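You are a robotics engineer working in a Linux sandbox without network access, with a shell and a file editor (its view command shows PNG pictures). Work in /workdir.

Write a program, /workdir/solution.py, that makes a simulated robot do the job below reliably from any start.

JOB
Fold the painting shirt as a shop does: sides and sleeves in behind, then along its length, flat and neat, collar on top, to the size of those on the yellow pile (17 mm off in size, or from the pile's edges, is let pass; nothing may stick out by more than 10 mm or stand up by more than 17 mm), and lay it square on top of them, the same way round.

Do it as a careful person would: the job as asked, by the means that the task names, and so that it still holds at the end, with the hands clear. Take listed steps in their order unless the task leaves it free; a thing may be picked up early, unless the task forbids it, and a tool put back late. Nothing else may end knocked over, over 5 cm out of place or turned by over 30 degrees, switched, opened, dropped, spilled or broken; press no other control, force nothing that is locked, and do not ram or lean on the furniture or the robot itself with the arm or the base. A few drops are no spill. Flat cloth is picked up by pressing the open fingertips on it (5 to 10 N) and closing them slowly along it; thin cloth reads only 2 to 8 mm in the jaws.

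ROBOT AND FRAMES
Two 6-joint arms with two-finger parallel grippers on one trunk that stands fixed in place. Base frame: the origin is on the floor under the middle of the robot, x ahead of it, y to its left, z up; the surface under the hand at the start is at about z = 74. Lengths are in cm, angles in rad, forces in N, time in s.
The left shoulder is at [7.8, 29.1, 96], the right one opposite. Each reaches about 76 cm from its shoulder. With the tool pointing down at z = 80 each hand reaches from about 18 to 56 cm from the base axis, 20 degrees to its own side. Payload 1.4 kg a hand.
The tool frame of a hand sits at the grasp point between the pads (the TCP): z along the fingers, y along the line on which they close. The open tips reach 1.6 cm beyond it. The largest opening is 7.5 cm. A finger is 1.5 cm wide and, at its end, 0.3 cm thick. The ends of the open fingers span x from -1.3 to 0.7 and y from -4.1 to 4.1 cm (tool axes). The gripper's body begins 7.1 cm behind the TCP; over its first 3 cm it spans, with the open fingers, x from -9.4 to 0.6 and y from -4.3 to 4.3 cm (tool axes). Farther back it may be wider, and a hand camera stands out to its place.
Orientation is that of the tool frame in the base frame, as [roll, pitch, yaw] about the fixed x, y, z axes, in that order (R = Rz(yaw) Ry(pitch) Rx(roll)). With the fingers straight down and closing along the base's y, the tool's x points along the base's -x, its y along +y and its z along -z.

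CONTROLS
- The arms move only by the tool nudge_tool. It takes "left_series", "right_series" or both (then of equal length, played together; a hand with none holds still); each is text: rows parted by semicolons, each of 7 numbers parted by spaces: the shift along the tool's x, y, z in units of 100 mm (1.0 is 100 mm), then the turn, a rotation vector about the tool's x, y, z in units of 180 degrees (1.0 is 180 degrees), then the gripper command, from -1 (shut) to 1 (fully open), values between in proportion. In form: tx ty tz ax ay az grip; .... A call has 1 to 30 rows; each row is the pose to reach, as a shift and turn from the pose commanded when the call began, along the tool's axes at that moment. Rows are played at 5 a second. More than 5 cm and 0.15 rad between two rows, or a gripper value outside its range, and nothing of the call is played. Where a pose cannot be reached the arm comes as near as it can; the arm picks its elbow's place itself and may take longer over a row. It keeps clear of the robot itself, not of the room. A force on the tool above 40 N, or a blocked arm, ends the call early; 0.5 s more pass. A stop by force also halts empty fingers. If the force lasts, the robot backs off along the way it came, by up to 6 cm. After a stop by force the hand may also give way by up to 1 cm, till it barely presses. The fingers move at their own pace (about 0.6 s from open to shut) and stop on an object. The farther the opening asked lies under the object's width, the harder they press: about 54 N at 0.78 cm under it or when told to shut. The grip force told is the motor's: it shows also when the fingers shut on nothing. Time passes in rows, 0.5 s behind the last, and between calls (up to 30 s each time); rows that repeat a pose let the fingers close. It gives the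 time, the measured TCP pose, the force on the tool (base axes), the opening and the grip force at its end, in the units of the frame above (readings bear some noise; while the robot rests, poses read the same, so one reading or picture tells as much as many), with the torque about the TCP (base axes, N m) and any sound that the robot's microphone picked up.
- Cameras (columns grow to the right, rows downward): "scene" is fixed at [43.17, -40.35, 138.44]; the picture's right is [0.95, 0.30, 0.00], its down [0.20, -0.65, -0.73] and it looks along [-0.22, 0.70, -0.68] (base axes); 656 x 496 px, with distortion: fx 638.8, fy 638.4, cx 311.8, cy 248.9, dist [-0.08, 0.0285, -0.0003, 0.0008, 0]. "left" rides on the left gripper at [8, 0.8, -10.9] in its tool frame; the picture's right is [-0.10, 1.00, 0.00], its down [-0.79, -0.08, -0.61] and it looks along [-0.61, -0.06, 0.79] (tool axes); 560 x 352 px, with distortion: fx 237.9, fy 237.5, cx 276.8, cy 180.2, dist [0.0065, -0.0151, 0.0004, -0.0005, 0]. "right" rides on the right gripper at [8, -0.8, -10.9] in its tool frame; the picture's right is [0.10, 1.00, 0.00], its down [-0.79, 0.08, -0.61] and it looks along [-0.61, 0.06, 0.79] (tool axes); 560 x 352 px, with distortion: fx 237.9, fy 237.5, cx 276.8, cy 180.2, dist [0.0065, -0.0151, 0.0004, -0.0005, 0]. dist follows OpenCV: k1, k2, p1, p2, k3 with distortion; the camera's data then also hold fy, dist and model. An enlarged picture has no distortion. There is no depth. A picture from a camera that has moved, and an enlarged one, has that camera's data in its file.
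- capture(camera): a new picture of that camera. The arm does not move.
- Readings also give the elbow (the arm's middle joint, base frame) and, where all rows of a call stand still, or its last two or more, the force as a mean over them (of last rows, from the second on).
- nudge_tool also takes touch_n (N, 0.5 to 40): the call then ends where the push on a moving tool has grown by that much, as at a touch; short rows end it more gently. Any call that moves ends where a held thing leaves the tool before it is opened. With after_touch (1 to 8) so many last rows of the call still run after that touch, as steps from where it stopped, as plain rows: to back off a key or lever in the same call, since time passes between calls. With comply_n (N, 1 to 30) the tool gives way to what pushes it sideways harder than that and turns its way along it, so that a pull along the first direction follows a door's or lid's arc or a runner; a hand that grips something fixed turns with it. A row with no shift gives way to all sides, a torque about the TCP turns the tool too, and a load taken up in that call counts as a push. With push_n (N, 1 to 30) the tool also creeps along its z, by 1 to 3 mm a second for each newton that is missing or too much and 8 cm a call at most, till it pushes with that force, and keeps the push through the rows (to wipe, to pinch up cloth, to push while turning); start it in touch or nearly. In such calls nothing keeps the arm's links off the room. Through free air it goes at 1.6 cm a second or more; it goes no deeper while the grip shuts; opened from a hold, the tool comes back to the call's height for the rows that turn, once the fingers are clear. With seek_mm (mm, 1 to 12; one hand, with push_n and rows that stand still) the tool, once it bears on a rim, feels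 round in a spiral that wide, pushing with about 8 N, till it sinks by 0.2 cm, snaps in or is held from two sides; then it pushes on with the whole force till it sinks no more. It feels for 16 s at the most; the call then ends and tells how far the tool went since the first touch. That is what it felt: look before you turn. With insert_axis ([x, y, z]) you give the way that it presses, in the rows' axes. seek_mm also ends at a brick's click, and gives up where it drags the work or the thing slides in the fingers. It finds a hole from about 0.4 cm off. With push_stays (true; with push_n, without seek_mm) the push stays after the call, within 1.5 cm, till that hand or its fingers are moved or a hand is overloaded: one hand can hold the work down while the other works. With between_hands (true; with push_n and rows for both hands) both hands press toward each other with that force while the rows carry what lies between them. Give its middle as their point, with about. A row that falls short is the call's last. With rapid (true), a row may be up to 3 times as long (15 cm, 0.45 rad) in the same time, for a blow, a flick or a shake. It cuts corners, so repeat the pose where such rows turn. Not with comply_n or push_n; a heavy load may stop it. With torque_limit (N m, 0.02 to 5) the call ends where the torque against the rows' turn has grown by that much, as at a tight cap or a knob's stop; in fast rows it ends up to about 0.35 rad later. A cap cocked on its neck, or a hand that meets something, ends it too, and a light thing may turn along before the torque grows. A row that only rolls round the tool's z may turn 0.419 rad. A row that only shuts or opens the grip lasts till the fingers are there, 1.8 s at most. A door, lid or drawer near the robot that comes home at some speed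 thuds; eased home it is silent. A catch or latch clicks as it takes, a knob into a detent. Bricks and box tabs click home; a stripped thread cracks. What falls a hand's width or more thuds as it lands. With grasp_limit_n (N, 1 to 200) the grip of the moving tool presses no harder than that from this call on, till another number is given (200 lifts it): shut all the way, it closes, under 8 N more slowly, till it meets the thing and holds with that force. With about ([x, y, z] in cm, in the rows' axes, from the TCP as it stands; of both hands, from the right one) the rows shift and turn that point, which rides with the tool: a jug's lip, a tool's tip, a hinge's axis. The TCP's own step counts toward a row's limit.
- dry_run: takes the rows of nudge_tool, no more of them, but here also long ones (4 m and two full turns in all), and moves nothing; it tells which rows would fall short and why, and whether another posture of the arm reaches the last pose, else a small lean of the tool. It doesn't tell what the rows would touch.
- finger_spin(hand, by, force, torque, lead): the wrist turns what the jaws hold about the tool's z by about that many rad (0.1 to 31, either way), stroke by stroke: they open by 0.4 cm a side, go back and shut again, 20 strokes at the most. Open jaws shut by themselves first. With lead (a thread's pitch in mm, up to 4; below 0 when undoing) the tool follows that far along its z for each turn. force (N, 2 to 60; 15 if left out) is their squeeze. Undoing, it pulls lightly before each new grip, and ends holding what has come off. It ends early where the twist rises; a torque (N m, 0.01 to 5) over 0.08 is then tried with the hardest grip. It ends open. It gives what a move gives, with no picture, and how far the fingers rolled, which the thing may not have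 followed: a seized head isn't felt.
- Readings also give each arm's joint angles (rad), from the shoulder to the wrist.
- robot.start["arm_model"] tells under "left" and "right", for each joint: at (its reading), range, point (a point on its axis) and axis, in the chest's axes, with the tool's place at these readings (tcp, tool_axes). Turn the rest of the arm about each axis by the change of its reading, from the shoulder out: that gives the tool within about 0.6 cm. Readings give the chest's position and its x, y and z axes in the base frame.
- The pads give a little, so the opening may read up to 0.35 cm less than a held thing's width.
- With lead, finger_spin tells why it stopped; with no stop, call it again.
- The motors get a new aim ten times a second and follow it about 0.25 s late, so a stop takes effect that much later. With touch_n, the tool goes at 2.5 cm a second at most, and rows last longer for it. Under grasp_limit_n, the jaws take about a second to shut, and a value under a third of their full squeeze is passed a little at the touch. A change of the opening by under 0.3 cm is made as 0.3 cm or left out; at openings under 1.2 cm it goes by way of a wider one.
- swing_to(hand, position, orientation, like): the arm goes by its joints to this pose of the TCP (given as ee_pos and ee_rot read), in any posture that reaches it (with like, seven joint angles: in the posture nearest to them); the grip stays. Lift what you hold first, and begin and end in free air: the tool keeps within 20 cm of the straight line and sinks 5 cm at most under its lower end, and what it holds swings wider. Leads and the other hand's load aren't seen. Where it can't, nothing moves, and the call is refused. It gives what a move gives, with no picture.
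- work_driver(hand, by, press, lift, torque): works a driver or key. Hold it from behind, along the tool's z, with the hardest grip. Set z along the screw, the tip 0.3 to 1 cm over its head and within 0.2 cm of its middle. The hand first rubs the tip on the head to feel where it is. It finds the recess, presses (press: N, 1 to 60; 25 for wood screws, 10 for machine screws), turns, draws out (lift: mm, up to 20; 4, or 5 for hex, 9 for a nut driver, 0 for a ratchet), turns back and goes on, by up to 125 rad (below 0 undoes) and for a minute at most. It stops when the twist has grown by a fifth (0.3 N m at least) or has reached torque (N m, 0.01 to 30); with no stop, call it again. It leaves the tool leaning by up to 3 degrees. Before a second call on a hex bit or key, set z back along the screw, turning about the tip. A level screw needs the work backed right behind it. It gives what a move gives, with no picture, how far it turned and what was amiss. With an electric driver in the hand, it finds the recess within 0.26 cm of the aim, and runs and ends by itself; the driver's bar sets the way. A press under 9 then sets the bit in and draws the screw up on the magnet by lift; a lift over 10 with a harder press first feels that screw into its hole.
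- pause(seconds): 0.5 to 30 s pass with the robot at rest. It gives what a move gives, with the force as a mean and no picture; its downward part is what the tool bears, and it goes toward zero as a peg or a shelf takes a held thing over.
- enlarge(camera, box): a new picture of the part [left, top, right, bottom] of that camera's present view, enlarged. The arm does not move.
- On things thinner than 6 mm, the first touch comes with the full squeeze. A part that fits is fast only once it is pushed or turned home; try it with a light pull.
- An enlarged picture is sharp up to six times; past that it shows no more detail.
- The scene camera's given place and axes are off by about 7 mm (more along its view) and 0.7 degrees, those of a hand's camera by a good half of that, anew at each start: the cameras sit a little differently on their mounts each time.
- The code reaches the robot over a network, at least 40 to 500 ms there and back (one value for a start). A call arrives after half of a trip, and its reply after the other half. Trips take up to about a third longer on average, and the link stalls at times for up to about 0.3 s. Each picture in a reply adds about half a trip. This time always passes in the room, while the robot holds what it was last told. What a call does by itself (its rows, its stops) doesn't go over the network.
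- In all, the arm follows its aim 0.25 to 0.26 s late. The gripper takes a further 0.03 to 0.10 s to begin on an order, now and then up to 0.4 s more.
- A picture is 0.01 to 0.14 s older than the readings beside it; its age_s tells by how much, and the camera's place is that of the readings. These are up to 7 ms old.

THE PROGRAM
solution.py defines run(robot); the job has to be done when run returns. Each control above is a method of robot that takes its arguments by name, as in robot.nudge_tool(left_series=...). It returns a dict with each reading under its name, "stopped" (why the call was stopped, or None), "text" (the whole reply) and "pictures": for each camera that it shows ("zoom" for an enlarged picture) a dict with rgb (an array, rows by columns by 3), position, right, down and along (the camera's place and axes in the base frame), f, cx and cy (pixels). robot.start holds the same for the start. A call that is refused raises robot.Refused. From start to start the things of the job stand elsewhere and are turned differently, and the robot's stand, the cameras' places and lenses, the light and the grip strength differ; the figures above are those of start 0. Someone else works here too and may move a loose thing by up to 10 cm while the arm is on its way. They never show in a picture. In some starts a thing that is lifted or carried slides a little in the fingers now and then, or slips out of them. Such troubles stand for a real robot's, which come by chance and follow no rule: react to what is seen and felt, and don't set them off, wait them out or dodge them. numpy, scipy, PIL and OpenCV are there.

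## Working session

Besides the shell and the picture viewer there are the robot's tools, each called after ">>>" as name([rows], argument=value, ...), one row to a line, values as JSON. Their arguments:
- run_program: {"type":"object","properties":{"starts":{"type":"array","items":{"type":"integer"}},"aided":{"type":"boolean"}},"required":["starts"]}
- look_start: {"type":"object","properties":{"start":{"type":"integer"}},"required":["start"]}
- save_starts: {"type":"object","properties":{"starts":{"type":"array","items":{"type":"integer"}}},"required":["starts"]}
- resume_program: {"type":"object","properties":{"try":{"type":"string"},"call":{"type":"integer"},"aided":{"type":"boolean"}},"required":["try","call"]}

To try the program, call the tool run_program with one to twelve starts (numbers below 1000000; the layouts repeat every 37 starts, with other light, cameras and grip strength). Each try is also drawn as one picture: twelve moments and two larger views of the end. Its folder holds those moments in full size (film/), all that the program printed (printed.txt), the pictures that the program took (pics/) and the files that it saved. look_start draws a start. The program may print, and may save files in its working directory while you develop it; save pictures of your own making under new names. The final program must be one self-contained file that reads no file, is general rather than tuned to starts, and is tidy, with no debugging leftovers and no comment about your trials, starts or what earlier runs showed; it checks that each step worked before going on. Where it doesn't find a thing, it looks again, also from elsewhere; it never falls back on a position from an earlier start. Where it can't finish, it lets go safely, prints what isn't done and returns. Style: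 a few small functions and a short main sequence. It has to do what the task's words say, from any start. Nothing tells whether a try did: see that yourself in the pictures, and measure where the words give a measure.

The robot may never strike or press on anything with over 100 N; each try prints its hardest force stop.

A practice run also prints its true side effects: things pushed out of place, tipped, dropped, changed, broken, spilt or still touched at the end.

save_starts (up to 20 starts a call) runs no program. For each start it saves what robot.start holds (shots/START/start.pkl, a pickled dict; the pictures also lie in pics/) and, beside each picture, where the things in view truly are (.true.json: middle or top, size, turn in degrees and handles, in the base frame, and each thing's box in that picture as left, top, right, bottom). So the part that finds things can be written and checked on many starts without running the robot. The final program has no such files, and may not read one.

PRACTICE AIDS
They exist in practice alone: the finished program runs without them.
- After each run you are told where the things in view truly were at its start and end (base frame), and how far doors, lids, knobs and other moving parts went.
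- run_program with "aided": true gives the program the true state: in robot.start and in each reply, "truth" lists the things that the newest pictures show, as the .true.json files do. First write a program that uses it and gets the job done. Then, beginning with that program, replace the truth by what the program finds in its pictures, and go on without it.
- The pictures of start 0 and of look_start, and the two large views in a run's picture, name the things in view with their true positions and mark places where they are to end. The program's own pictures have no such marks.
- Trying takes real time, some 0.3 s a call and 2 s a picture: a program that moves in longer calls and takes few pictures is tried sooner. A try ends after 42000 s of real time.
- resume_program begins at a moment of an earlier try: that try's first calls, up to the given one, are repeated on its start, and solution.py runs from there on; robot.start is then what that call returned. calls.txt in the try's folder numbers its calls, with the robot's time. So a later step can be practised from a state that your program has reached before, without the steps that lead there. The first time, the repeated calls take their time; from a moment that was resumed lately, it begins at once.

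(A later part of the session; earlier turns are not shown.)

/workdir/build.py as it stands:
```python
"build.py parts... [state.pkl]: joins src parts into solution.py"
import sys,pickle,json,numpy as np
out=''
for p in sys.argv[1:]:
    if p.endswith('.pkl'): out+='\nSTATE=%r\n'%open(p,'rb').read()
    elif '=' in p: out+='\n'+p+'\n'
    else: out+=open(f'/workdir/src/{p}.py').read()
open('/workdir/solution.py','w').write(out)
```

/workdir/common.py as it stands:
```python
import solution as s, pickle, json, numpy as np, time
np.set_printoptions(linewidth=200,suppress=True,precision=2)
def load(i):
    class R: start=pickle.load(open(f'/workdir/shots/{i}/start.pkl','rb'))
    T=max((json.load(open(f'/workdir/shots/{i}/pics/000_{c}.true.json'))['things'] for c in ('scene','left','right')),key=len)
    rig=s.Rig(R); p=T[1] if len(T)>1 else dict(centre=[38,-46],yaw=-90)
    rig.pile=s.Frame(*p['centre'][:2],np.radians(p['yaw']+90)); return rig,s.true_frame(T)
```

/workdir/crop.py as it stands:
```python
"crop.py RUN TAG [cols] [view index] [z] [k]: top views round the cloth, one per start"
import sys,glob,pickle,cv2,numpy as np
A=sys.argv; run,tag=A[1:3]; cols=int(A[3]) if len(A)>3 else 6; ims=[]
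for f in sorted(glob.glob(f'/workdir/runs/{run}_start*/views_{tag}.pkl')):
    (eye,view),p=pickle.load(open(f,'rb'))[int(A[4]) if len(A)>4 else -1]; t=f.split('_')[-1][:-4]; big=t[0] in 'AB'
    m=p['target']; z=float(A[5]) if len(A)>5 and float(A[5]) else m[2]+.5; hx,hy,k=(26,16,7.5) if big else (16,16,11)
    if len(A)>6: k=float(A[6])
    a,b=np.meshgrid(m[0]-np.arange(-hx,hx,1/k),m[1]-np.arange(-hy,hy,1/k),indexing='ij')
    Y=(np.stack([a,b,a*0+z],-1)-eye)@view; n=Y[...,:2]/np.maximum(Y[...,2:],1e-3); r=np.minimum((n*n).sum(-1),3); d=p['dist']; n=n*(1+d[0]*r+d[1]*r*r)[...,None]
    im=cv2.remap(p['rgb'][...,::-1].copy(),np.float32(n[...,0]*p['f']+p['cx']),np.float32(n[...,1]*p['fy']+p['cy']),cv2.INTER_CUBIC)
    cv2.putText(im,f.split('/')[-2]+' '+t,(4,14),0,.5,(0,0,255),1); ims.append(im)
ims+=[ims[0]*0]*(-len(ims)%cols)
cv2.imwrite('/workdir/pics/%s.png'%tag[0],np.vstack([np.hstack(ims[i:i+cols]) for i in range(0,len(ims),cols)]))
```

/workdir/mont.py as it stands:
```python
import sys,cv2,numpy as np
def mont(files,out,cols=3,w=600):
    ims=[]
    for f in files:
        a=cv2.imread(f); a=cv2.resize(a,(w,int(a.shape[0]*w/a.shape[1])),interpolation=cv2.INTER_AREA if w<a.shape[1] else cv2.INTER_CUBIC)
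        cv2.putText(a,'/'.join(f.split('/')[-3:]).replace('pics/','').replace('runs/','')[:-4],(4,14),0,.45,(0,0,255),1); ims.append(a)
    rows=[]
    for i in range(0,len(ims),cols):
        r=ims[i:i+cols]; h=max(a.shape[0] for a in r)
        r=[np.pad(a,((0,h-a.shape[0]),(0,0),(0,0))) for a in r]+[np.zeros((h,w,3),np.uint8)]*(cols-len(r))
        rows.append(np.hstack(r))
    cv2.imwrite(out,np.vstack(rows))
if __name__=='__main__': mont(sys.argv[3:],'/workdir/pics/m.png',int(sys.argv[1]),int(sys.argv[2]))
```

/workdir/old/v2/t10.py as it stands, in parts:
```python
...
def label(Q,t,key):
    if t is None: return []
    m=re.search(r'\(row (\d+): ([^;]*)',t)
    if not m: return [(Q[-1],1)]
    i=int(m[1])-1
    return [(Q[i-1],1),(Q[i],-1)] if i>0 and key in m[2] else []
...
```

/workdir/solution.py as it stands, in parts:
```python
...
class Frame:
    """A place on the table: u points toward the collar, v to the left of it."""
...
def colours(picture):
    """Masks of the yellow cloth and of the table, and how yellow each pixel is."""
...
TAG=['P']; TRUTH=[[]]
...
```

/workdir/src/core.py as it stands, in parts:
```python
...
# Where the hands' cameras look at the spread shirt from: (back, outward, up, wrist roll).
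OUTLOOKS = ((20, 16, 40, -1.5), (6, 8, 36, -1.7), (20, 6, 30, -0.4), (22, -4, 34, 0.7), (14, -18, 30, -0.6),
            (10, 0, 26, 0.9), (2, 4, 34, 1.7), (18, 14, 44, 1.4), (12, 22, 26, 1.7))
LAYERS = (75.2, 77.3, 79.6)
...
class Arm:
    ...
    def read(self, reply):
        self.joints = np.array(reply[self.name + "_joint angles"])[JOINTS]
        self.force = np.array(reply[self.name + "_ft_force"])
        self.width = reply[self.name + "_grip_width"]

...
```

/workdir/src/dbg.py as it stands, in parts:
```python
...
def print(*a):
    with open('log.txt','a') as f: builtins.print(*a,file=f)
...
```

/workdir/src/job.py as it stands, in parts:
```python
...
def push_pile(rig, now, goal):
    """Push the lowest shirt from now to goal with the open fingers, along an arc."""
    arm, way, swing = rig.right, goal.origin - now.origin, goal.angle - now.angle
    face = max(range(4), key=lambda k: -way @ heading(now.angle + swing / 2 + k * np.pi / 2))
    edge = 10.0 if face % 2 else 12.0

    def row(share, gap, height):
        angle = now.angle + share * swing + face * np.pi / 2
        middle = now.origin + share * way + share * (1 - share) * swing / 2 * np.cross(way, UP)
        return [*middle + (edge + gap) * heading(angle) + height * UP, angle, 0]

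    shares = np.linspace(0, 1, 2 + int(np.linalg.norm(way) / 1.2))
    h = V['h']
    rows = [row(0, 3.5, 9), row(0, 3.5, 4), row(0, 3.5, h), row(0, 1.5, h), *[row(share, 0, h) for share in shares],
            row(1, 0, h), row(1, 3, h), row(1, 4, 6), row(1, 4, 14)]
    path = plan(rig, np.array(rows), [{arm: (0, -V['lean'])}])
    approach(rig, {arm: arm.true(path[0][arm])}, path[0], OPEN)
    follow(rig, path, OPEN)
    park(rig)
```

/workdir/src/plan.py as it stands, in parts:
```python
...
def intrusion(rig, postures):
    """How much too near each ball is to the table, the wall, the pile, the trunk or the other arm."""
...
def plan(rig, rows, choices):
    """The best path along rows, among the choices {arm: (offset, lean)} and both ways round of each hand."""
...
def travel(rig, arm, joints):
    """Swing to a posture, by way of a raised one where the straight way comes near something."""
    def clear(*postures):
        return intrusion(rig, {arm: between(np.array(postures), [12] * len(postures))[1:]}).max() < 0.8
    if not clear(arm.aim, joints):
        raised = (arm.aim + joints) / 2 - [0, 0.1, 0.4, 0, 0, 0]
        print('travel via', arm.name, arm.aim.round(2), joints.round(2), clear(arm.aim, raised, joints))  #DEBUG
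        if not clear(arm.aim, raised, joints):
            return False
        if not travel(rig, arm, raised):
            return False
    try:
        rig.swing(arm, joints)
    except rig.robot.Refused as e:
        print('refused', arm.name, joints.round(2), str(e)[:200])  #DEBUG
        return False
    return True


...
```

```bash
cd /workdir && python - <<'E'
p=open('src/plan.py').read()
a=p.index('    """Swing to a posture, by way'); b=p.index("    try:\n        rig.swing")
p=p[:a]+'''    """Swing to a posture, unless the way there comes too near something."""
    near = intrusion(rig, {arm: np.linspace(arm.aim, joints, 14)}).max(1)
    if near.max() > near[0] + 0.6:
        print('travel via', arm.name, arm.aim.round(2), joints.round(2))  #DEBUG
        return False
'''+p[b:]
open('src/plan.py','w').write(p)
p=open('src/job.py').read()
p=p.replace("    path = plan(rig, np.array(rows), [{arm","    rig.pile = None\n    path = plan(rig, np.array(rows), [{arm")
open('src/job.py','w').write(p)
p=open('src/core.py').read()
p=p.replace("(20, 16, 40, -1.5)","(15, 14, 40, -1.4)").replace("(12, 22, 26, 1.7)","(10, 18, 27, 1.7)")
open('src/core.py','w').write(p)
E
python build.py core plan see job dbg e1; OMP_NUM_THREADS=1 python mock.py 10 20 26 4
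```

```text
 10 1.5/1.6@6 g3 | 1.1/1.6@9 g4 | near (35.9 -26.0 14) | 0.0/0.0@0 | 1.1/1.1@0 g3 | 0.0/0.0@18 | 
 20 travel via left [-0.65 -0.43  2.2   1.34  0.81  1.4 ] [-0.54  0.22  2.53  0.41  0.61  1.7 ] | 1.3/1.7@6 g3 | 0.8/1.2@9 g5 | near (35.8 -26.0 16) | 0.0/0.0@0 | 1.6/1.6@0 g2 | 0.0/0.0@17 | 
 26 1.4/1.5@6 g3 | 1.0/1.5@9 g5 | near (31.0 -26.0 5) | 0.0/0.0@0 | 1.1/2.0@30 g4 | 0.0/0.0@0 | 
 4 travel via left [-0.06  0.59  1.35  1.16  1.14  1.7 ] [-0.45 -0.01  1.85  1.18  0.85  1.4 ] | travel via left [-0.06  0.59  1.35  1.16  1.14  1.7 ] [-0.43  0.52  2.08  0.48  0.61  1.7 ] | 2.6/2.6@0 g2 | 1.2/2.4@9 g2 | near (39.1 -28.1 28) | 0.7/1.5@18 g5 | 
```

>>> run_program(starts=[4,20,22,23,31,32,34,6,8,9,14,3], aided=true)

```text
start 4: the program ran to its end; ended at 171 s after 108 calls; force stops 0; side effects: none; picture: runs/021_start4/film.png
truly, at the start (base frame, cm): painting shirt middle [51.6, 15.1, 74.2], its own corners (two of the hem, then the upper outer ends) [[28.1, 31.3, 74.2], [28.8, -2.0, 74.2], [63.6, -9.9, 74.3], [62.6, 40.6, 74.3]], the middle of its top edge [71.9, 15.5, 74.2], 100% lying open; folded painting shirt middle [38.6, -28.6, 77.1], turned -60.0 degrees; folded painting shirt middle [39.1, -28.1, 75.0], turned -62.0 degrees
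truly, at the end (base frame, cm): painting shirt middle [38.8, -29.6, 79.4], its own corners (two of the hem, then the upper outer ends) [[42.6, -21.9, 78.5], [47.7, -32.8, 78.7], [47.2, -27.1, 78.8], [44.9, -28.5, 78.7]], the middle of its top edge [49.4, -23.1, 77.5], 32% lying open; folded painting shirt middle [38.6, -28.6, 77.1], turned -60.0 degrees; folded painting shirt middle [39.1, -28.1, 75.0], turned -62.0 degrees

start 20: the program ran to its end; ended at 172 s after 117 calls; force stops 0; side effects: none; picture: runs/021_start20/film.png
truly, at the start (base frame, cm): painting shirt middle [42.2, 13.9, 74.2], its own corners (two of the hem, then the upper outer ends) [[20.3, 32.2, 74.2], [17.9, -1.0, 74.2], [51.8, -12.1, 74.3], [55.5, 38.2, 74.3]], the middle of its top edge [62.4, 12.4, 74.2], 100% lying open; folded painting shirt middle [36.1, -37.0, 77.1], turned -87.0 degrees; folded painting shirt middle [37.2, -36.4, 75.0], turned -90.0 degrees
truly, at the end (base frame, cm): painting shirt middle [35.9, -37.3, 79.5], its own corners (two of the hem, then the upper outer ends) [[43.4, -35.5, 79.4], [45.1, -43.9, 78.7], [42.0, -37.3, 79.2], [42.7, -40.8, 79.3]], the middle of its top edge [47.6, -37.8, 78.3], 29% lying open; folded painting shirt middle [36.4, -36.8, 77.1], turned -90.0 degrees; folded painting shirt middle [37.6, -35.5, 75.0], turned -90.0 degrees

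start 22: the program ran to its end; ended at 227 s after 126 calls; force stops 0; side effects: none; picture: runs/021_start22/film.png
truly, at the start (base frame, cm): painting shirt middle [45.9, 0.9, 74.2], its own corners (two of the hem, then the upper outer ends) [[20.2, 13.3, 74.2], [26.0, -19.5, 74.2], [61.5, -22.0, 74.3], [52.9, 27.7, 74.3]], the middle of its top edge [65.9, 4.4, 74.2], 100% lying open; folded painting shirt middle [32.9, -40.6, 77.1], turned -112.0 degrees; folded painting shirt middle [33.8, -40.2, 75.0], turned -115.0 degrees
truly, at the end (base frame, cm): painting shirt middle [33.3, -39.9, 79.8], its own corners (two of the hem, then the upper outer ends) [[37.6, -39.8, 78.7], [37.8, -47.0, 78.7], [42.2, -39.6, 79.1], [35.8, -42.2, 79.1]], the middle of its top edge [44.3, -44.1, 78.3], 28% lying open; folded painting shirt middle [34.5, -40.1, 77.1], turned -112.0 degrees; folded painting shirt middle [35.2, -40.1, 75.0], turned -114.0 degrees

start 23: the program ran to its end; ended at 189 s after 111 calls; force stops 0; side effects: none; picture: runs/021_start23/film.png
truly, at the start (base frame, cm): painting shirt middle [43.9, 2.6, 74.2], its own corners (two of the hem, then the upper outer ends) [[18.6, 15.8, 74.2], [23.3, -17.1, 74.2], [58.8, -20.8, 74.3], [51.7, 29.2, 74.3]], the middle of its top edge [64.0, 5.5, 74.2], 100% lying open; folded painting shirt middle [31.0, -32.4, 77.1], turned -90.0 degrees; folded painting shirt middle [32.0, -32.1, 75.0], turned -92.0 degrees
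truly, at the end (base frame, cm): painting shirt middle [30.5, -32.1, 79.3], its own corners (two of the hem, then the upper outer ends) [[38.1, -28.7, 78.6], [37.4, -38.1, 79.2], [37.5, -28.2, 79.6], [38.1, -34.8, 78.4]], the middle of its top edge [42.8, -31.2, 78.2], 30% lying open; folded painting shirt middle [31.0, -30.4, 77.1], turned -82.0 degrees; folded painting shirt middle [32.1, -29.5, 75.0], turned -84.0 degrees

start 31: the program ran to its end; ended at 185 s after 130 calls; force stops 0; side effects: none; picture: runs/021_start31/film.png
truly, at the start (base frame, cm): painting shirt middle [46.0, 4.4, 74.2], its own corners (two of the hem, then the upper outer ends) [[21.5, 19.0, 74.2], [24.4, -14.2, 74.2], [59.6, -19.8, 74.3], [55.3, 30.5, 74.3]], the middle of its top edge [66.2, 6.1, 74.2], 100% lying open; folded painting shirt middle [37.5, -32.8, 77.1], turned -84.0 degrees; folded painting shirt middle [38.7, -32.0, 75.0], turned -87.0 degrees
truly, at the end (base frame, cm): painting shirt middle [37.4, -33.9, 79.5], its own corners (two of the hem, then the upper outer ends) [[45.7, -30.0, 78.5], [43.8, -36.5, 79.0], [46.0, -30.3, 79.1], [43.0, -35.9, 79.1]], the middle of its top edge [49.8, -32.4, 77.8], 28% lying open; folded painting shirt middle [37.9, -33.1, 77.1], turned -85.0 degrees; folded painting shirt middle [39.0, -31.8, 75.0], turned -86.0 degrees

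start 32: the program ran to its end; ended at 172 s after 117 calls; force stops 1, the hardest at 48 N; side effects: sh pile was pushed out of place; picture: runs/021_start32/film.png
truly, at the start (base frame, cm): painting shirt middle [45.7, 1.2, 74.2], its own corners (two of the hem, then the upper outer ends) [[19.7, 13.0, 74.2], [26.3, -19.7, 74.2], [61.9, -21.2, 74.3], [51.9, 28.2, 74.2]], the middle of its top edge [65.6, 5.2, 74.2], 100% lying open; folded painting shirt middle [33.0, -45.5, 77.1], turned -117.0 degrees; folded painting shirt middle [33.8, -45.1, 75.0], turned -119.0 degrees
truly, at the end (base frame, cm): painting shirt middle [35.2, -28.6, 79.1], its own corners (two of the hem, then the upper outer ends) [[41.2, -24.8, 78.6], [41.2, -35.7, 78.2], [43.9, -25.9, 78.7], [43.5, -31.3, 78.3]], the middle of its top edge [47.5, -26.5, 76.9], 31% lying open; folded painting shirt middle [36.0, -26.1, 75.0], turned -76.0 degrees; folded painting shirt middle [35.0, -26.9, 77.1], turned -75.0 degrees

start 34: the program ran to its end; ended at 122 s after 83 calls; force stops 1, the hardest at 40 N; side effects: none; picture: runs/021_start34/film.png
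truly, at the start (base frame, cm): painting shirt middle [43.5, 11.2, 74.2], its own corners (two of the hem, then the upper outer ends) [[17.1, 22.0, 74.2], [24.8, -10.4, 74.2], [60.5, -10.8, 74.3], [48.8, 38.4, 74.3]], the middle of its top edge [63.2, 15.8, 74.2], 100% lying open; folded painting shirt middle [34.5, -37.1, 77.1], turned -106.0 degrees; folded painting shirt middle [35.5, -37.1, 75.0], turned -108.0 degrees
truly, at the end (base frame, cm): painting shirt middle [44.9, 10.4, 74.7], its own corners (two of the hem, then the upper outer ends) [[22.0, 7.4, 74.2], [22.9, 4.0, 74.1], [55.2, 19.2, 74.5], [57.9, 5.1, 74.2]], the middle of its top edge [64.0, 14.7, 74.2], 48% lying open; folded painting shirt middle [34.5, -37.1, 77.1], turned -106.0 degrees; folded painting shirt middle [35.5, -37.1, 75.0], turned -108.0 degrees

start 6: the program ran to its end; ended at 185 s after 124 calls; force stops 0; side effects: none; picture: runs/021_start6/film.png
truly, at the start (base frame, cm): painting shirt middle [46.9, 5.5, 74.2], its own corners (two of the hem, then the upper outer ends) [[24.2, 22.7, 74.2], [23.3, -10.5, 74.2], [57.7, -20.0, 74.3], [59.0, 30.4, 74.3]], the middle of its top edge [67.2, 5.0, 74.2], 100% lying open; folded painting shirt middle [44.1, -38.4, 77.1], turned -95.0 degrees; folded painting shirt middle [45.1, -38.5, 75.0], turned -97.0 degrees
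truly, at the end (base frame, cm): painting shirt middle [43.3, -40.6, 79.7], its own corners (two of the hem, then the upper outer ends) [[52.4, -41.3, 79.1], [48.5, -48.9, 78.8], [51.7, -46.7, 78.4], [47.9, -43.7, 78.9]], the middle of its top edge [54.9, -37.5, 79.2], 29% lying open; folded painting shirt middle [44.3, -40.3, 77.1], turned -101.0 degrees; folded painting shirt middle [45.3, -39.4, 75.0], turned -97.0 degrees

start 8: the program ran to its end; ended at 149 s after 88 calls; force stops 1, the hardest at 40 N; side effects: none; picture: runs/021_start8/film.png
truly, at the start (base frame, cm): painting shirt middle [47.2, 1.3, 74.2], its own corners (two of the hem, then the upper outer ends) [[19.1, 6.1, 74.2], [33.6, -23.8, 74.2], [68.5, -16.4, 74.3], [46.5, 29.0, 74.3]], the middle of its top edge [65.4, 10.1, 74.2], 100% lying open; folded painting shirt middle [34.0, -45.3, 77.1], turned -120.0 degrees; folded painting shirt middle [34.8, -45.0, 75.0], turned -123.0 degrees
truly, at the end (base frame, cm): painting shirt middle [46.1, 6.7, 74.8], its own corners (two of the hem, then the upper outer ends) [[23.6, 1.2, 74.2], [24.7, -0.3, 74.2], [56.8, 14.3, 74.5], [57.4, 4.0, 74.6]], the middle of its top edge [64.6, 12.9, 74.2], 46% lying open; folded painting shirt middle [34.0, -45.3, 77.1], turned -120.0 degrees; folded painting shirt middle [34.8, -45.0, 75.0], turned -123.0 degrees

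start 9: the program ran to its end; ended at 139 s after 87 calls; force stops 1, the hardest at 43 N; side effects: none; picture: runs/021_start9/film.png
truly, at the start (base frame, cm): painting shirt middle [44.8, 6.5, 74.2], its own corners (two of the hem, then the upper outer ends) [[23.1, 25.0, 74.2], [20.4, -8.2, 74.2], [54.2, -19.5, 74.3], [58.3, 30.8, 74.3]], the middle of its top edge [65.0, 4.9, 74.2], 100% lying open; folded painting shirt middle [33.3, -33.7, 77.1], turned -81.0 degrees; folded painting shirt middle [34.4, -32.6, 75.0], turned -84.0 degrees
truly, at the end (base frame, cm): painting shirt middle [44.6, 11.1, 74.8], its own corners (two of the hem, then the upper outer ends) [[21.8, 9.1, 74.2], [22.5, 5.9, 74.1], [55.9, 17.6, 74.5], [56.0, 8.1, 74.1]], the middle of its top edge [63.3, 14.1, 75.1], 48% lying open; folded painting shirt middle [33.2, -33.2, 77.1], turned -79.0 degrees; folded painting shirt middle [34.4, -32.3, 75.0], turned -83.0 degrees

start 14: the program ran to its end; ended at 184 s after 124 calls; force stops 0; side effects: none; picture: runs/021_start14/film.png
truly, at the start (base frame, cm): painting shirt middle [47.1, 0.0, 74.2], its own corners (two of the hem, then the upper outer ends) [[21.2, 11.9, 74.2], [27.6, -20.8, 74.2], [63.2, -22.5, 74.3], [53.5, 27.0, 74.3]], the middle of its top edge [67.0, 3.9, 74.2], 100% lying open; folded painting shirt middle [45.3, -45.6, 77.1], turned -114.0 degrees; folded painting shirt middle [46.2, -45.2, 75.0], turned -117.0 degrees
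truly, at the end (base frame, cm): painting shirt middle [44.2, -46.8, 79.3], its own corners (two of the hem, then the upper outer ends) [[50.8, -47.3, 79.1], [45.5, -55.7, 78.7], [52.9, -51.0, 78.3], [49.1, -52.9, 79.0]], the middle of its top edge [55.5, -52.9, 77.9], 32% lying open; folded painting shirt middle [45.6, -46.1, 77.1], turned -117.0 degrees; folded painting shirt middle [46.8, -45.3, 75.0], turned -116.0 degrees

start 3: the program ran to its end; ended at 137 s after 88 calls; force stops 1, the hardest at 40 N; side effects: sh pile was pushed out of place; picture: runs/021_start3/film.png
truly, at the start (base frame, cm): painting shirt middle [43.5, -10.2, 74.2], its own corners (two of the hem, then the upper outer ends) [[19.5, 5.2, 74.2], [21.3, -28.1, 74.2], [56.4, -34.7, 74.3], [53.6, 15.7, 74.3]], the middle of its top edge [63.8, -9.0, 74.2], 100% lying open; folded painting shirt middle [36.2, -46.3, 77.1], turned -106.0 degrees; folded painting shirt middle [37.2, -46.2, 75.0], turned -108.0 degrees
truly, at the end (base frame, cm): painting shirt middle [43.9, 6.1, 74.7], its own corners (two of the hem, then the upper outer ends) [[20.6, 5.1, 74.2], [22.1, 0.6, 74.1], [55.7, 13.2, 74.6], [54.6, 4.5, 74.1]], the middle of its top edge [63.1, 9.7, 74.2], 49% lying open; folded painting shirt middle [36.8, -38.2, 77.1], turned -84.0 degrees; folded painting shirt middle [37.7, -37.3, 75.0], turned -84.0 degrees
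```

```bash
cd /workdir && for d in runs/021_*; do echo == $d; grep -E "^(shirt err|pile|folds|FAIL|C corners)" $d/log.txt | cut -c1-135; grep STOP $d/log.txt | grep -o -E "^STOP.{40}|[a-z]*_ft_force: [^']*" | tr '\n' ' '; done | sed 's/  */ /g'; python crop.py 021 C 5 0 80 11; python crop.py 021 B 6
```

```text
== runs/021_start14
shirt err (-0.4 0.2 -0)
pile P (44.3 -45.9 -24) miss 0.18 err (-0.9 -1.5 2) (-0.8 -0.7 -0) lower (0.7 0.7 -3)
pile P (44.3 -45.9 -24) miss 0.15 err (-0.9 -1.5 3) (-0.8 -0.7 0) lower (0.7 0.7 -3)
folds [21.1 7.2] 10.3 [1] [7.5 8.7] eyes [33.6 -0.1] [-1. -0.3 0.3 5. ]
folds [21.3 3.8] 10.4 [1, -1] [6.4 7.9 9.3 9. ] eyes [33.8 0. ] [-1.2 -0.2 0.1 4. ]
pile N (46.3 -27.2 21) miss 0.19 err (-1.7 -0.1 0) (-0.8 0.0 -0) lower (1.1 0.4 -1)
pile C (47.3 -27.5 20) miss 0.41 err (-2.2 -1.1 -0) (-0.1 0.0 -1) (-0.0 -0.7 -1) lower (1.1 0.4 -1)
C corners [[5.2, 1.4], [4.1, -8.4], [8.6, -1.0], [6.1, -4.4], [11.8, -1.5]] top 81.9
pile D (45.1 -47.6 -29) miss 0.60 err (-1.4 -2.4 -3) (0.3 -1.6 -2) (0.2 -1.6 -2) lower (0.7 1.3 1)
== runs/021_start20
shirt err (-0.2 0.2 0)
pile P (35.4 -37.1 4) miss 0.13 err (-1.8 -0.8 3) (-0.7 -0.1 1) lower (1.1 0.5 -3)
folds [19.9 2.1] 8.6 [-1] [9.2 8.4] eyes [32.9 0.1] [-1.1 -0.3 0. 0.3]
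folds [19.3 6.9] 7.4 [-1, 1] [8.9 7.8 7.1 9.4] eyes [33.1 0. ] [-1.3 -0.3 0.1 0.5]
pile N (34.3 -27.0 16) miss 0.13 err (-1.6 -0.8 3) (-0.6 0.1 1) lower (1.3 0.8 -2)
pile C (35.5 -27.6 12) miss 0.44 err (-1.8 -1.2 0) (0.4 -0.8 -3) (0.4 -0.8 -3) lower (1.3 0.8 -2)
C corners [[6.8, 1.6], [8.7, -7.0], [5.5, -0.3], [6.3, -3.9], [11.1, -0.7]] top 81.9
pile D (37.4 -37.1 90) miss 0.40 err (-3.4 -1.6 89) (1.1 -0.4 90) (1.0 -0.3 90) lower (1.2 1.3 0)
STOP stopped in row 5 (right hand): the held left_ft_force: [0.1, 0.1, 4.0] right_ft_force: [-1.4, -1.6, 2.8] == runs/021_start22
shirt err (-0.5 0.3 0)
pile P (32.4 -40.3 -21) miss 0.14 err (-1.4 -0.7 4) (-0.6 0.1 1) lower (0.7 0.7 -3)
pile P (32.3 -40.3 -21) miss 0.15 err (-1.3 -0.8 3) (-0.6 0.0 1) lower (0.7 0.7 -3)
folds [21.7 7. ] 10.5 [1] [8.2 8.4] eyes [32.6 -0.2] [-0.9 -0.3 -0. 0.3]
folds [22.7 3.1] 11.4 [1, -1] [8.5 7.8 8.9 8.5] eyes [32.7 -0. ] [-1.6 -0.2 0.1 0.3]
pile N (34.4 -26.8 13) miss 0.09 err (-1.8 -0.3 2) (-0.6 0.3 1) lower (1.1 0.5 -2)
pile C (35.1 -26.9 12) miss 0.25 err (-1.8 -0.5 1) (0.0 0.1 -0) (0.0 0.1 -0) lower (1.1 0.5 -2)
C corners [[2.8, 1.5], [5.6, -5.2], [7.1, 3.2], [2.0, -1.6], [10.6, -0.2]] top 82.4
pile D (34.3 -40.1 -23) miss 0.24 err (-1.6 -0.4 1) (-0.2 -0.1 -1) (-0.2 -0.1 -1) lower (0.6 0.3 -2)
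STOP stopped in row 5 (right hand): the held left_ft_force: [-0.6, 0.5, 3.7] right_ft_force: [-0.6, -0.2, 3.8] == runs/021_start23
shirt err (0.6 -0.0 1)
pile P (31.2 -32.4 2) miss 0.16 err (-0.8 -0.3 4) (0.2 0.0 2) lower (1.0 0.3 -2)
pile P (30.9 -32.3 2) miss 0.10 err (-1.0 -0.2 4) (-0.1 0.1 2) lower (1.0 0.3 -2)
folds [21.4 7.5] 9.2 [1] [7.4 8.5] eyes [32.5 -0.2] [-1.3 -0.3 -0.1 0.4]
folds [22.2 2.8] 10.8 [1, -1] [9.2 7.6 7.9 9.2] eyes [32.9 -0. ] [-1.3 -0.4 0.1 0.8]
pile N (31.0 -30.3 9) miss 0.13 err (-1.1 -0.6 3) (0.1 0.1 1) lower (1.2 0.7 -2)
pile N (30.8 -30.3 9) miss 0.11 err (-1.4 -0.7 3) (-0.2 0.1 1) lower (1.2 0.7 -2)
FAIL a move ended early: stopped in row 10 (left hand): the arm was blocked (arm near the robot's body); the commanded pose is now the 
STOP stopped in row 5 (left hand): the held left_ft_force: [0.5, 0.2, 2.6] right_ft_force: [-1.7, -1.1, 3.2] STOP stopped in row 10 (left hand): the arm left_ft_force: [-1.9, 4.3, 3.2] right_ft_force: [1.7, 0.3, 3.0] == runs/021_start3
shirt err (0.3 0.2 0)
pile P (36.3 -46.0 -15) miss 0.10 err (-0.8 0.3 2) (-0.0 0.3 1) lower (0.9 0.4 -2)
pile P (36.3 -46.0 -15) miss 0.13 err (-0.7 -0.1 2) (0.0 0.3 1) lower (0.9 0.4 -2)
folds [20.7 7.4] 8.9 [1] [7.6 8. ] eyes [32.8 -0.2] [-1.1 -0.3 -0. 0.3]
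folds [20.8 4.4] 7.4 [1, -1] [7.5 7.8 9.4 9.3] eyes [32.9 -0. ] [-0.9 -0.2 0. 0.3]
FAIL a move ended early: stopped in row 20 (right hand): the force on the tool passed its limit at 40 N (the readings are from after th
STOP stopped in row 20 (right hand): the for left_ft_force: [0.4, -2.0, 0.3] right_ft_force: [-4.7, 2.9, 1.9] == runs/021_start31
shirt err (-0.0 0.1 0)
pile P (37.4 -32.8 7) miss 0.12 err (-1.4 -0.8 4) (-0.1 0.0 1) lower (1.3 0.7 -3)
pile P (37.5 -32.8 7) miss 0.12 err (-1.2 -0.8 3) (-0.0 -0.0 1) lower (1.3 0.7 -3)
folds [21.6 8.2] 8.1 [1] [7.3 8.1] eyes [32.8 -0.1] [-0.8 -0.3 0.2 4.9]
folds [21.7 5.1] 7.4 [1, -1] [6.7 7.2 9.7 9. ] eyes [33. 0.] [-1. -0.3 0.2 4. ]
pile N (36.8 -30.0 16) miss 0.16 err (-1.3 -0.5 2) (-0.0 -0.0 1) lower (1.3 0.9 -2)
pile N (36.8 -29.9 16) miss 0.17 err (-1.2 -0.9 3) (0.0 0.1 1) lower (1.3 0.9 -2)
pile C (38.0 -30.1 12) miss 0.35 err (-1.2 -1.2 -1) (1.2 -0.4 -3) (1.2 -0.4 -3) lower (1.3 0.9 -2)
C corners [[8.0, 2.6], [5.6, -3.7], [8.3, 2.3], [4.9, -3.1], [11.8, -0.1]] top 81.9
pile D (39.0 -33.3 2) miss 0.32 err (-1.2 -1.3 -2) (1.0 -0.2 -3) (1.0 -0.3 -3) lower (1.2 1.2 -1)
STOP stopped in row 5 (left hand): the held left_ft_force: [-8.2, 3.1, 3.0] right_ft_force: [1.6, 0.4, 4.5] == runs/021_start32
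shirt err (-1.2 0.1 0)
pile P (31.6 -45.8 -27) miss 0.15 err (-1.6 -1.7 2) (-1.1 -0.9 0) lower (0.5 0.7 -2)
pile P (31.4 -45.9 -26) miss 0.09 err (-1.7 -1.9 3) (-1.3 -1.0 1) lower (0.5 0.7 -2)
folds [21.6 7.7] 10.1 [1] [7.4 8.3] eyes [32.8 -0.1] [-0.5 -0.1 0.1 0.5]
folds [20.2 4.9] 8.4 [1, -1] [ 6.6 8.3 10.3 9.1] eyes [34.1 0. ] [-1.4 -0.2 0.1 0.7]
pile N (33.4 -27.0 17) miss 0.11 err (-2.6 -0.4 2) (-1.6 -0.0 1) lower (1.0 0.3 -1)
pile C (35.2 -27.1 100) miss 0.59 err (-3.7 -1.1 85) (0.1 -0.7 84) (0.0 -0.7 84) lower (1.0 0.3 -1)
C corners [[6.5, 0.4], [3.7, -10.2], [8.9, -1.3], [7.2, -6.4], [12.2, -2.8]] top 81.6
FAIL a move ended early: stopped in row 13 (right hand): the force on the tool passed its limit at 48 N (the readings are from after th
STOP stopped in row 13 (right hand): the for left_ft_force: [0.6, -0.3, 0.3] right_ft_force: [1.8, 2.3, 4.4] == runs/021_start34
shirt err (1.1 0.0 0)
pile P (35.4 -37.1 -15) miss 0.09 err (-0.2 -0.1 3) (0.8 0.2 1) lower (1.0 0.3 -2)
folds [22. 10.3] 13.0 [1] [7.6 8.3] eyes [32.4 -0.1] [-1.7 -0.5 0. 0.4]
folds [23.2 5. ] 14.4 [1, -1] [9.5 7.1 7.2 9.1] eyes [33.1 -0. ] [-0.9 -0.4 0.1 0.5]
FAIL a move ended early: stopped in row 10 (right hand): the force on the tool passed its limit at 40 N (the readings are from after th
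STOP stopped in row 10 (right hand): the for left_ft_force: [1.5, -0.4, 0.0] right_ft_force: [-3.3, 3.3, 2.4] == runs/021_start4
shirt err (-0.9 0.2 1)
pile P (37.3 -28.9 31) miss 0.09 err (-1.6 0.1 3) (-1.3 0.4 1) lower (0.7 0.2 -2)
pile P (37.7 -28.7 31) miss 0.11 err (-1.3 0.4 2) (-0.8 0.3 1) lower (0.7 0.2 -2)
folds [24. 19.1] 10.3 [1] [8.2 8.8] eyes [32.6 -0.1] [-0.5 -0.2 0.1 6.4]
folds [23.9 14.8] 11.9 [1, -1] [9.6 8.5 8.1 9.8] eyes [33.4 0.1] [-0.9 -0.1 0.1 0.7]
pile N (37.7 -28.7 31) miss 0.15 err (-1.4 0.3 2) (-0.8 0.4 1) lower (0.7 0.2 -2)
pile C (39.6 -28.2 119) miss 0.32 err (-3.1 -0.8 91) (1.1 -0.4 89) (1.0 -0.1 89) lower (0.7 0.2 -2)
C corners [[6.8, 3.8], [5.8, -8.2], [8.2, -3.0], [5.5, -3.1], [12.1, -0.6]] top 81.7
== runs/021_start6
shirt err (-0.7 0.1 -0)
pile P (42.8 -38.8 -4) miss 0.19 err (-1.9 -0.6 2) (-1.3 -0.5 1) lower (1.0 -0.0 -2)
pile P (42.8 -38.8 -4) miss 0.16 err (-2.0 -0.6 2) (-1.2 -0.5 1) lower (1.0 -0.0 -2)
folds [21.7 10.5] 9.0 [1] [7.9 7.8] eyes [32.8 -0.1] [-1. -0.4 0. 0.6]
folds [21.8 7.9] 6.4 [1, -1] [ 6.4 8. 10.6 8.9] eyes [33.4 0. ] [-0.8 -0.3 0.1 0.3]
pile N (42.1 -29.2 26) miss 0.12 err (-1.4 0.5 1) (-1.0 0.2 1) lower (0.6 0.1 0)
pile C (41.8 -28.6 31) miss 0.45 err (-1.4 1.2 7) (-1.3 0.4 4) (-1.1 0.8 6) lower (0.6 0.1 0)
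C corners [[8.2, 0.7], [5.7, -7.4], [8.4, -4.6], [4.2, -2.5], [9.8, 4.9]] top 83.6
pile D (43.5 -40.1 -6) miss 0.49 err (-1.7 -0.9 -1) (-0.9 0.1 5) (-0.9 0.1 5) lower (0.8 1.1 4)
STOP stopped in row 5 (right hand): the held left_ft_force: [-0.5, -0.3, 4.0] right_ft_force: [0.3, -1.1, 3.5] == runs/021_start8
shirt err (-0.2 0.5 -0)
pile P (33.5 -45.2 -30) miss 0.16 err (-0.9 -0.9 2) (-0.5 -0.2 -0) lower (0.5 0.7 -3)
pile P (33.4 -45.3 -30) miss 0.23 err (-0.9 -1.0 3) (-0.6 -0.3 -0) lower (0.5 0.7 -3)
folds [21.8 6. ] 14.3 [1] [7.4 8.5] eyes [32.9 -0.1] [-0.7 -0.4 -0. 0.5]
folds [22.8 1.3] 16.7 [1, -1] [8.1 6.5 7.6 9.8] eyes [33. -0.] [-1.2 -0.2 0. 0.3]
FAIL a move ended early: stopped in row 11 (right hand): the force on the tool passed its limit at 40 N (the readings are from after th
STOP stopped in row 5 (left hand): the held left_ft_force: [-0.3, -0.6, 3.7] right_ft_force: [1.5, 0.9, 3.0] STOP stopped in row 11 (right hand): the for left_ft_force: [1.2, 0.3, 0.7] right_ft_force: [0.6, -6.5, 5.5] == runs/021_start9
shirt err (-1.1 0.1 1)
pile P (32.1 -33.5 10) miss 0.18 err (-2.4 -0.6 4) (-1.2 0.4 1) lower (1.3 0.9 -3)
pile P (32.1 -33.3 11) miss 0.20 err (-2.4 -0.5 5) (-1.1 0.6 2) lower (1.3 0.9 -3)
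folds [20.6 13.1] 8.3 [1] [7.3 8.7] eyes [32.7 -0.1] [-1.2 -0.3 0. 0.5]
folds [20.7 7.9] 10.1 [1, -1] [8.2 8. 8.2 8.9] eyes [32.7 -0. ] [-1.6 -0.2 0.1 0.3]
FAIL a move ended early: stopped in row 17 (right hand): the force on the tool passed its limit at 43 N (the readings are from after th
STOP stopped in row 17 (right hand): the for left_ft_force: [0.3, -1.1, -0.3] right_ft_force: [2.9, -3.9, 16.7] 
```

View /workdir/pics/C.png

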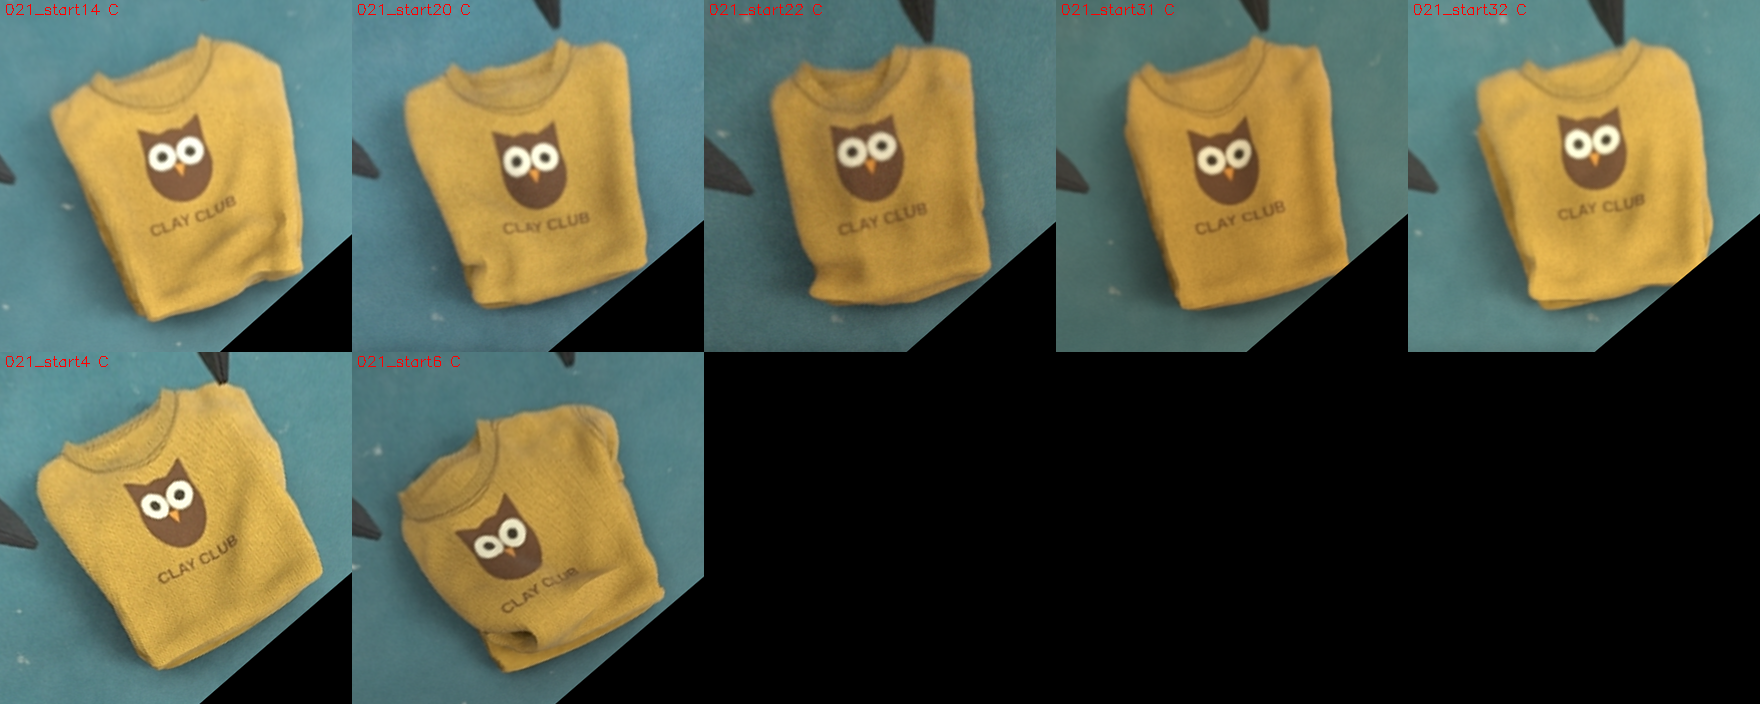

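```bash
cd /workdir && cat > fin.py <<'E'
"fin.py RUN TAG [cols] [k]: rectified views of the shirt on the pile, with its sizes"
import sys,glob,pickle,cv2,numpy as np,re
import solution as s
from scipy import ndimage as ndi
def rect(cam,p,F,z,k,h):
    eye,view=cam; a,b=np.meshgrid(-np.arange(-h,h,1/k),-np.arange(-h+1,h-1,1/k),indexing='ij')
    X=F.origin+a[...,None]*F.u+b[...,None]*F.v; X[...,2]=z
    Y=(X-eye)@view; n=Y[...,:2]/np.maximum(Y[...,2:],1e-3); r=np.minimum((n*n).sum(-1),3); d=p['dist']; n=n*(1+d[0]*r+d[1]*r*r)[...,None]
    return cv2.remap(p['rgb'][...,::-1].copy(),np.float32(n[...,0]*p['f']+p['cx']),np.float32(n[...,1]*p['fy']+p['cy']),cv2.INTER_CUBIC)
if __name__=='__main__':
    A=sys.argv; ims=[]; cols=int(A[3]) if len(A)>3 else 6; k=float(A[4]) if len(A)>4 else 9; h=15
    for f in sorted(glob.glob(f'/workdir/runs/{A[1]}_*/views_{A[2]}.pkl')):
        V=pickle.load(open(f,'rb')); d=f.rsplit('/',1)[0]; F=s.Frame(*pickle.load(open(d+'/state_N.pkl','rb'))['pile'])
        R=[rect(c,p,F,79.3,k,h) for c,p in V]; im=R[0].copy(); hole=ndi.binary_dilation(im.sum(2)==0,iterations=4); im[hole]=R[-1][hole]
        cv2.rectangle(im,(int((h-1-9.45)*k),int((h-11.45)*k)),(int((h-1+9.45)*k),int((h+11.45)*k)),(0,0,255)); cv2.rectangle(im,(int((h-1-11.15)*k),int((h-13.15)*k)),(int((h-1+11.15)*k),int((h+13.15)*k)),(255,255,255))
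        m=s.colours(dict(rgb=im[...,::-1]))[0]; m=ndi.binary_fill_holes(m); l=ndi.label(m)[0]; m=ndi.binary_erosion(l==l[int(h*k),int(h*k)])
        T=[t for t in V[0][1]['truth'] if t['name']=='painting shirt']; top=T[0]['top_z']-78.2 if T else 0
        cv2.putText(im,'%s W%.1f L%.1f H%.1f'%(d.split('start')[-1],m.any(0).sum()/k,m.any(1).sum()/k,top),(2,12),0,.45,(0,0,0),1); ims.append(im)
    ims+=[ims[0]*0]*(-len(ims)%cols)
    cv2.imwrite('/workdir/pics/C.png',np.vstack([np.hstack(ims[i:i+cols]) for i in range(0,len(ims),cols)]))
E
python fin.py 021 C 7; cat > t1.py <<'E'
from common import *
import cv2
print(cv2.contourArea(np.float32(s.OUTLINE)))
for n in (31,4): print([t for t in pickle.load(open(f'runs/021_start{n}/views_C.pkl','rb'))[0][1]['truth']][0])
E
python t1.py; grep -E "^(plan|held|shut|near)" runs/021_start23/log.txt runs/021_start6/log.txt -h | tail -22; python mont.py 4 440 runs/021_start6/s_hang_scene.png runs/021_start6/s_laid_scene.png runs/021_start31/s_hang_scene.png runs/021_start31/s_laid_scene.png runs/021_start4/s_hang_scene.png runs/021_start4/s_laid_scene.png runs/021_start23/s_hang_scene.png runs/021_start23/film/11*; python - <<'E'
import cv2,numpy as np
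a=cv2.imread('/workdir/pics/C.png'); b=cv2.imread('/workdir/pics/m.png'); cv2.imwrite('/workdir/pics/m.png',np.vstack([a[:,:1760],b]))
E
```

```text
1599.7500201225303
{'name': 'painting shirt', 'centre': [36.4, -30.8, 79.5], 'corners': [[24.6, -25.4, 80.6], [27.9, -40.2, 80.2], [49.2, -37.6, 78.8], [46.6, -20.2, 78.6]], 'top_z': 81.9, 'own_corners': [[43.9, -25.4, 78.5], [43.2, -32.1, 79.0], [44.2, -25.6, 79.1], [42.3, -31.7, 79.0]], 'lies_open': 0.28, 'neck': [48.2, -27.0, 77.9]}
{'name': 'painting shirt', 'centre': [38.8, -29.6, 79.4], 'corners': [[25.4, -26.7, 80.0], [33.7, -41.6, 81.1], [53.0, -35.0, 77.4], [44.3, -15.6, 78.5]], 'top_z': 81.7, 'own_corners': [[42.6, -21.9, 78.5], [47.7, -32.8, 78.7], [47.2, -27.1, 78.8], [44.9, -28.5, 78.7]], 'lies_open': 0.32, 'neck': [49.4, -23.1, 77.5]}
shut 68.4 left 0.30 [-0.3  0.1 -0.1] right 0.32 [-0.  -0.   0.2]
held [(0.3, [-0.0, -0.0, -0.1]), (0.32, [0.1, 0.1, 0.2])]
plan 4 1.3 1.7 9 1.2 gap 4.5
shut 104.4 left 0.27 [-0.1  0.1 -0.3] right 0.30 [-0.1 -0.1  0.2]
held [(0.27, [-0.0, -0.1, 0.2]), (0.29, [-0.0, 0.0, -0.1])]
near (30.9 -26.0 6)
plan 2 0.0 0.0 12 0.0 gap False
plan 1 1.1 2.6 32 2.4 gap 2.9
shut 173.6 left 0.67 [-0.4  0.1  0.1] right 0.63 [-0.4 -0.1 -0. ]
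held [(0.63, [0.5, -0.2, 0.0]), (0.61, [0.1, 0.2, 0.2])]
plan 2 1.8 1.8 0 1.3 gap 2.2
shut 58.2 left 0.32 [ 0.3 -0.   0.1] right 0.32 [-0.1 -0.1  0.1]
held [(0.32, [-0.0, -0.3, 0.0]), (0.32, [0.1, 0.2, 0.1])]
plan 3 1.6 1.6 21 1.4 gap 2.8
shut 92.9 left 0.32 [ 0.6 -0.   0.1] right 0.32 [ 0.1 -0.   0.2]
held [(0.28, [0.0, -0.3, 0.1]), (0.32, [0.0, -0.1, -0.1])]
near (41.0 -26.0 23)
plan 2 0.0 0.1 19 0.0 gap False
plan 1 6.4 6.4 0 0.4 gap 2.2
shut 149.6 left 0.38 [-1.   0.2  0.6] right 0.66 [-0.2  0.1  0.1]
held [(0.35, [-0.1, -0.3, 0.4]), (0.59, [-0.7, 0.5, 0.5])]
plan 2 0.0 0.0 0 0.0 gap False
```

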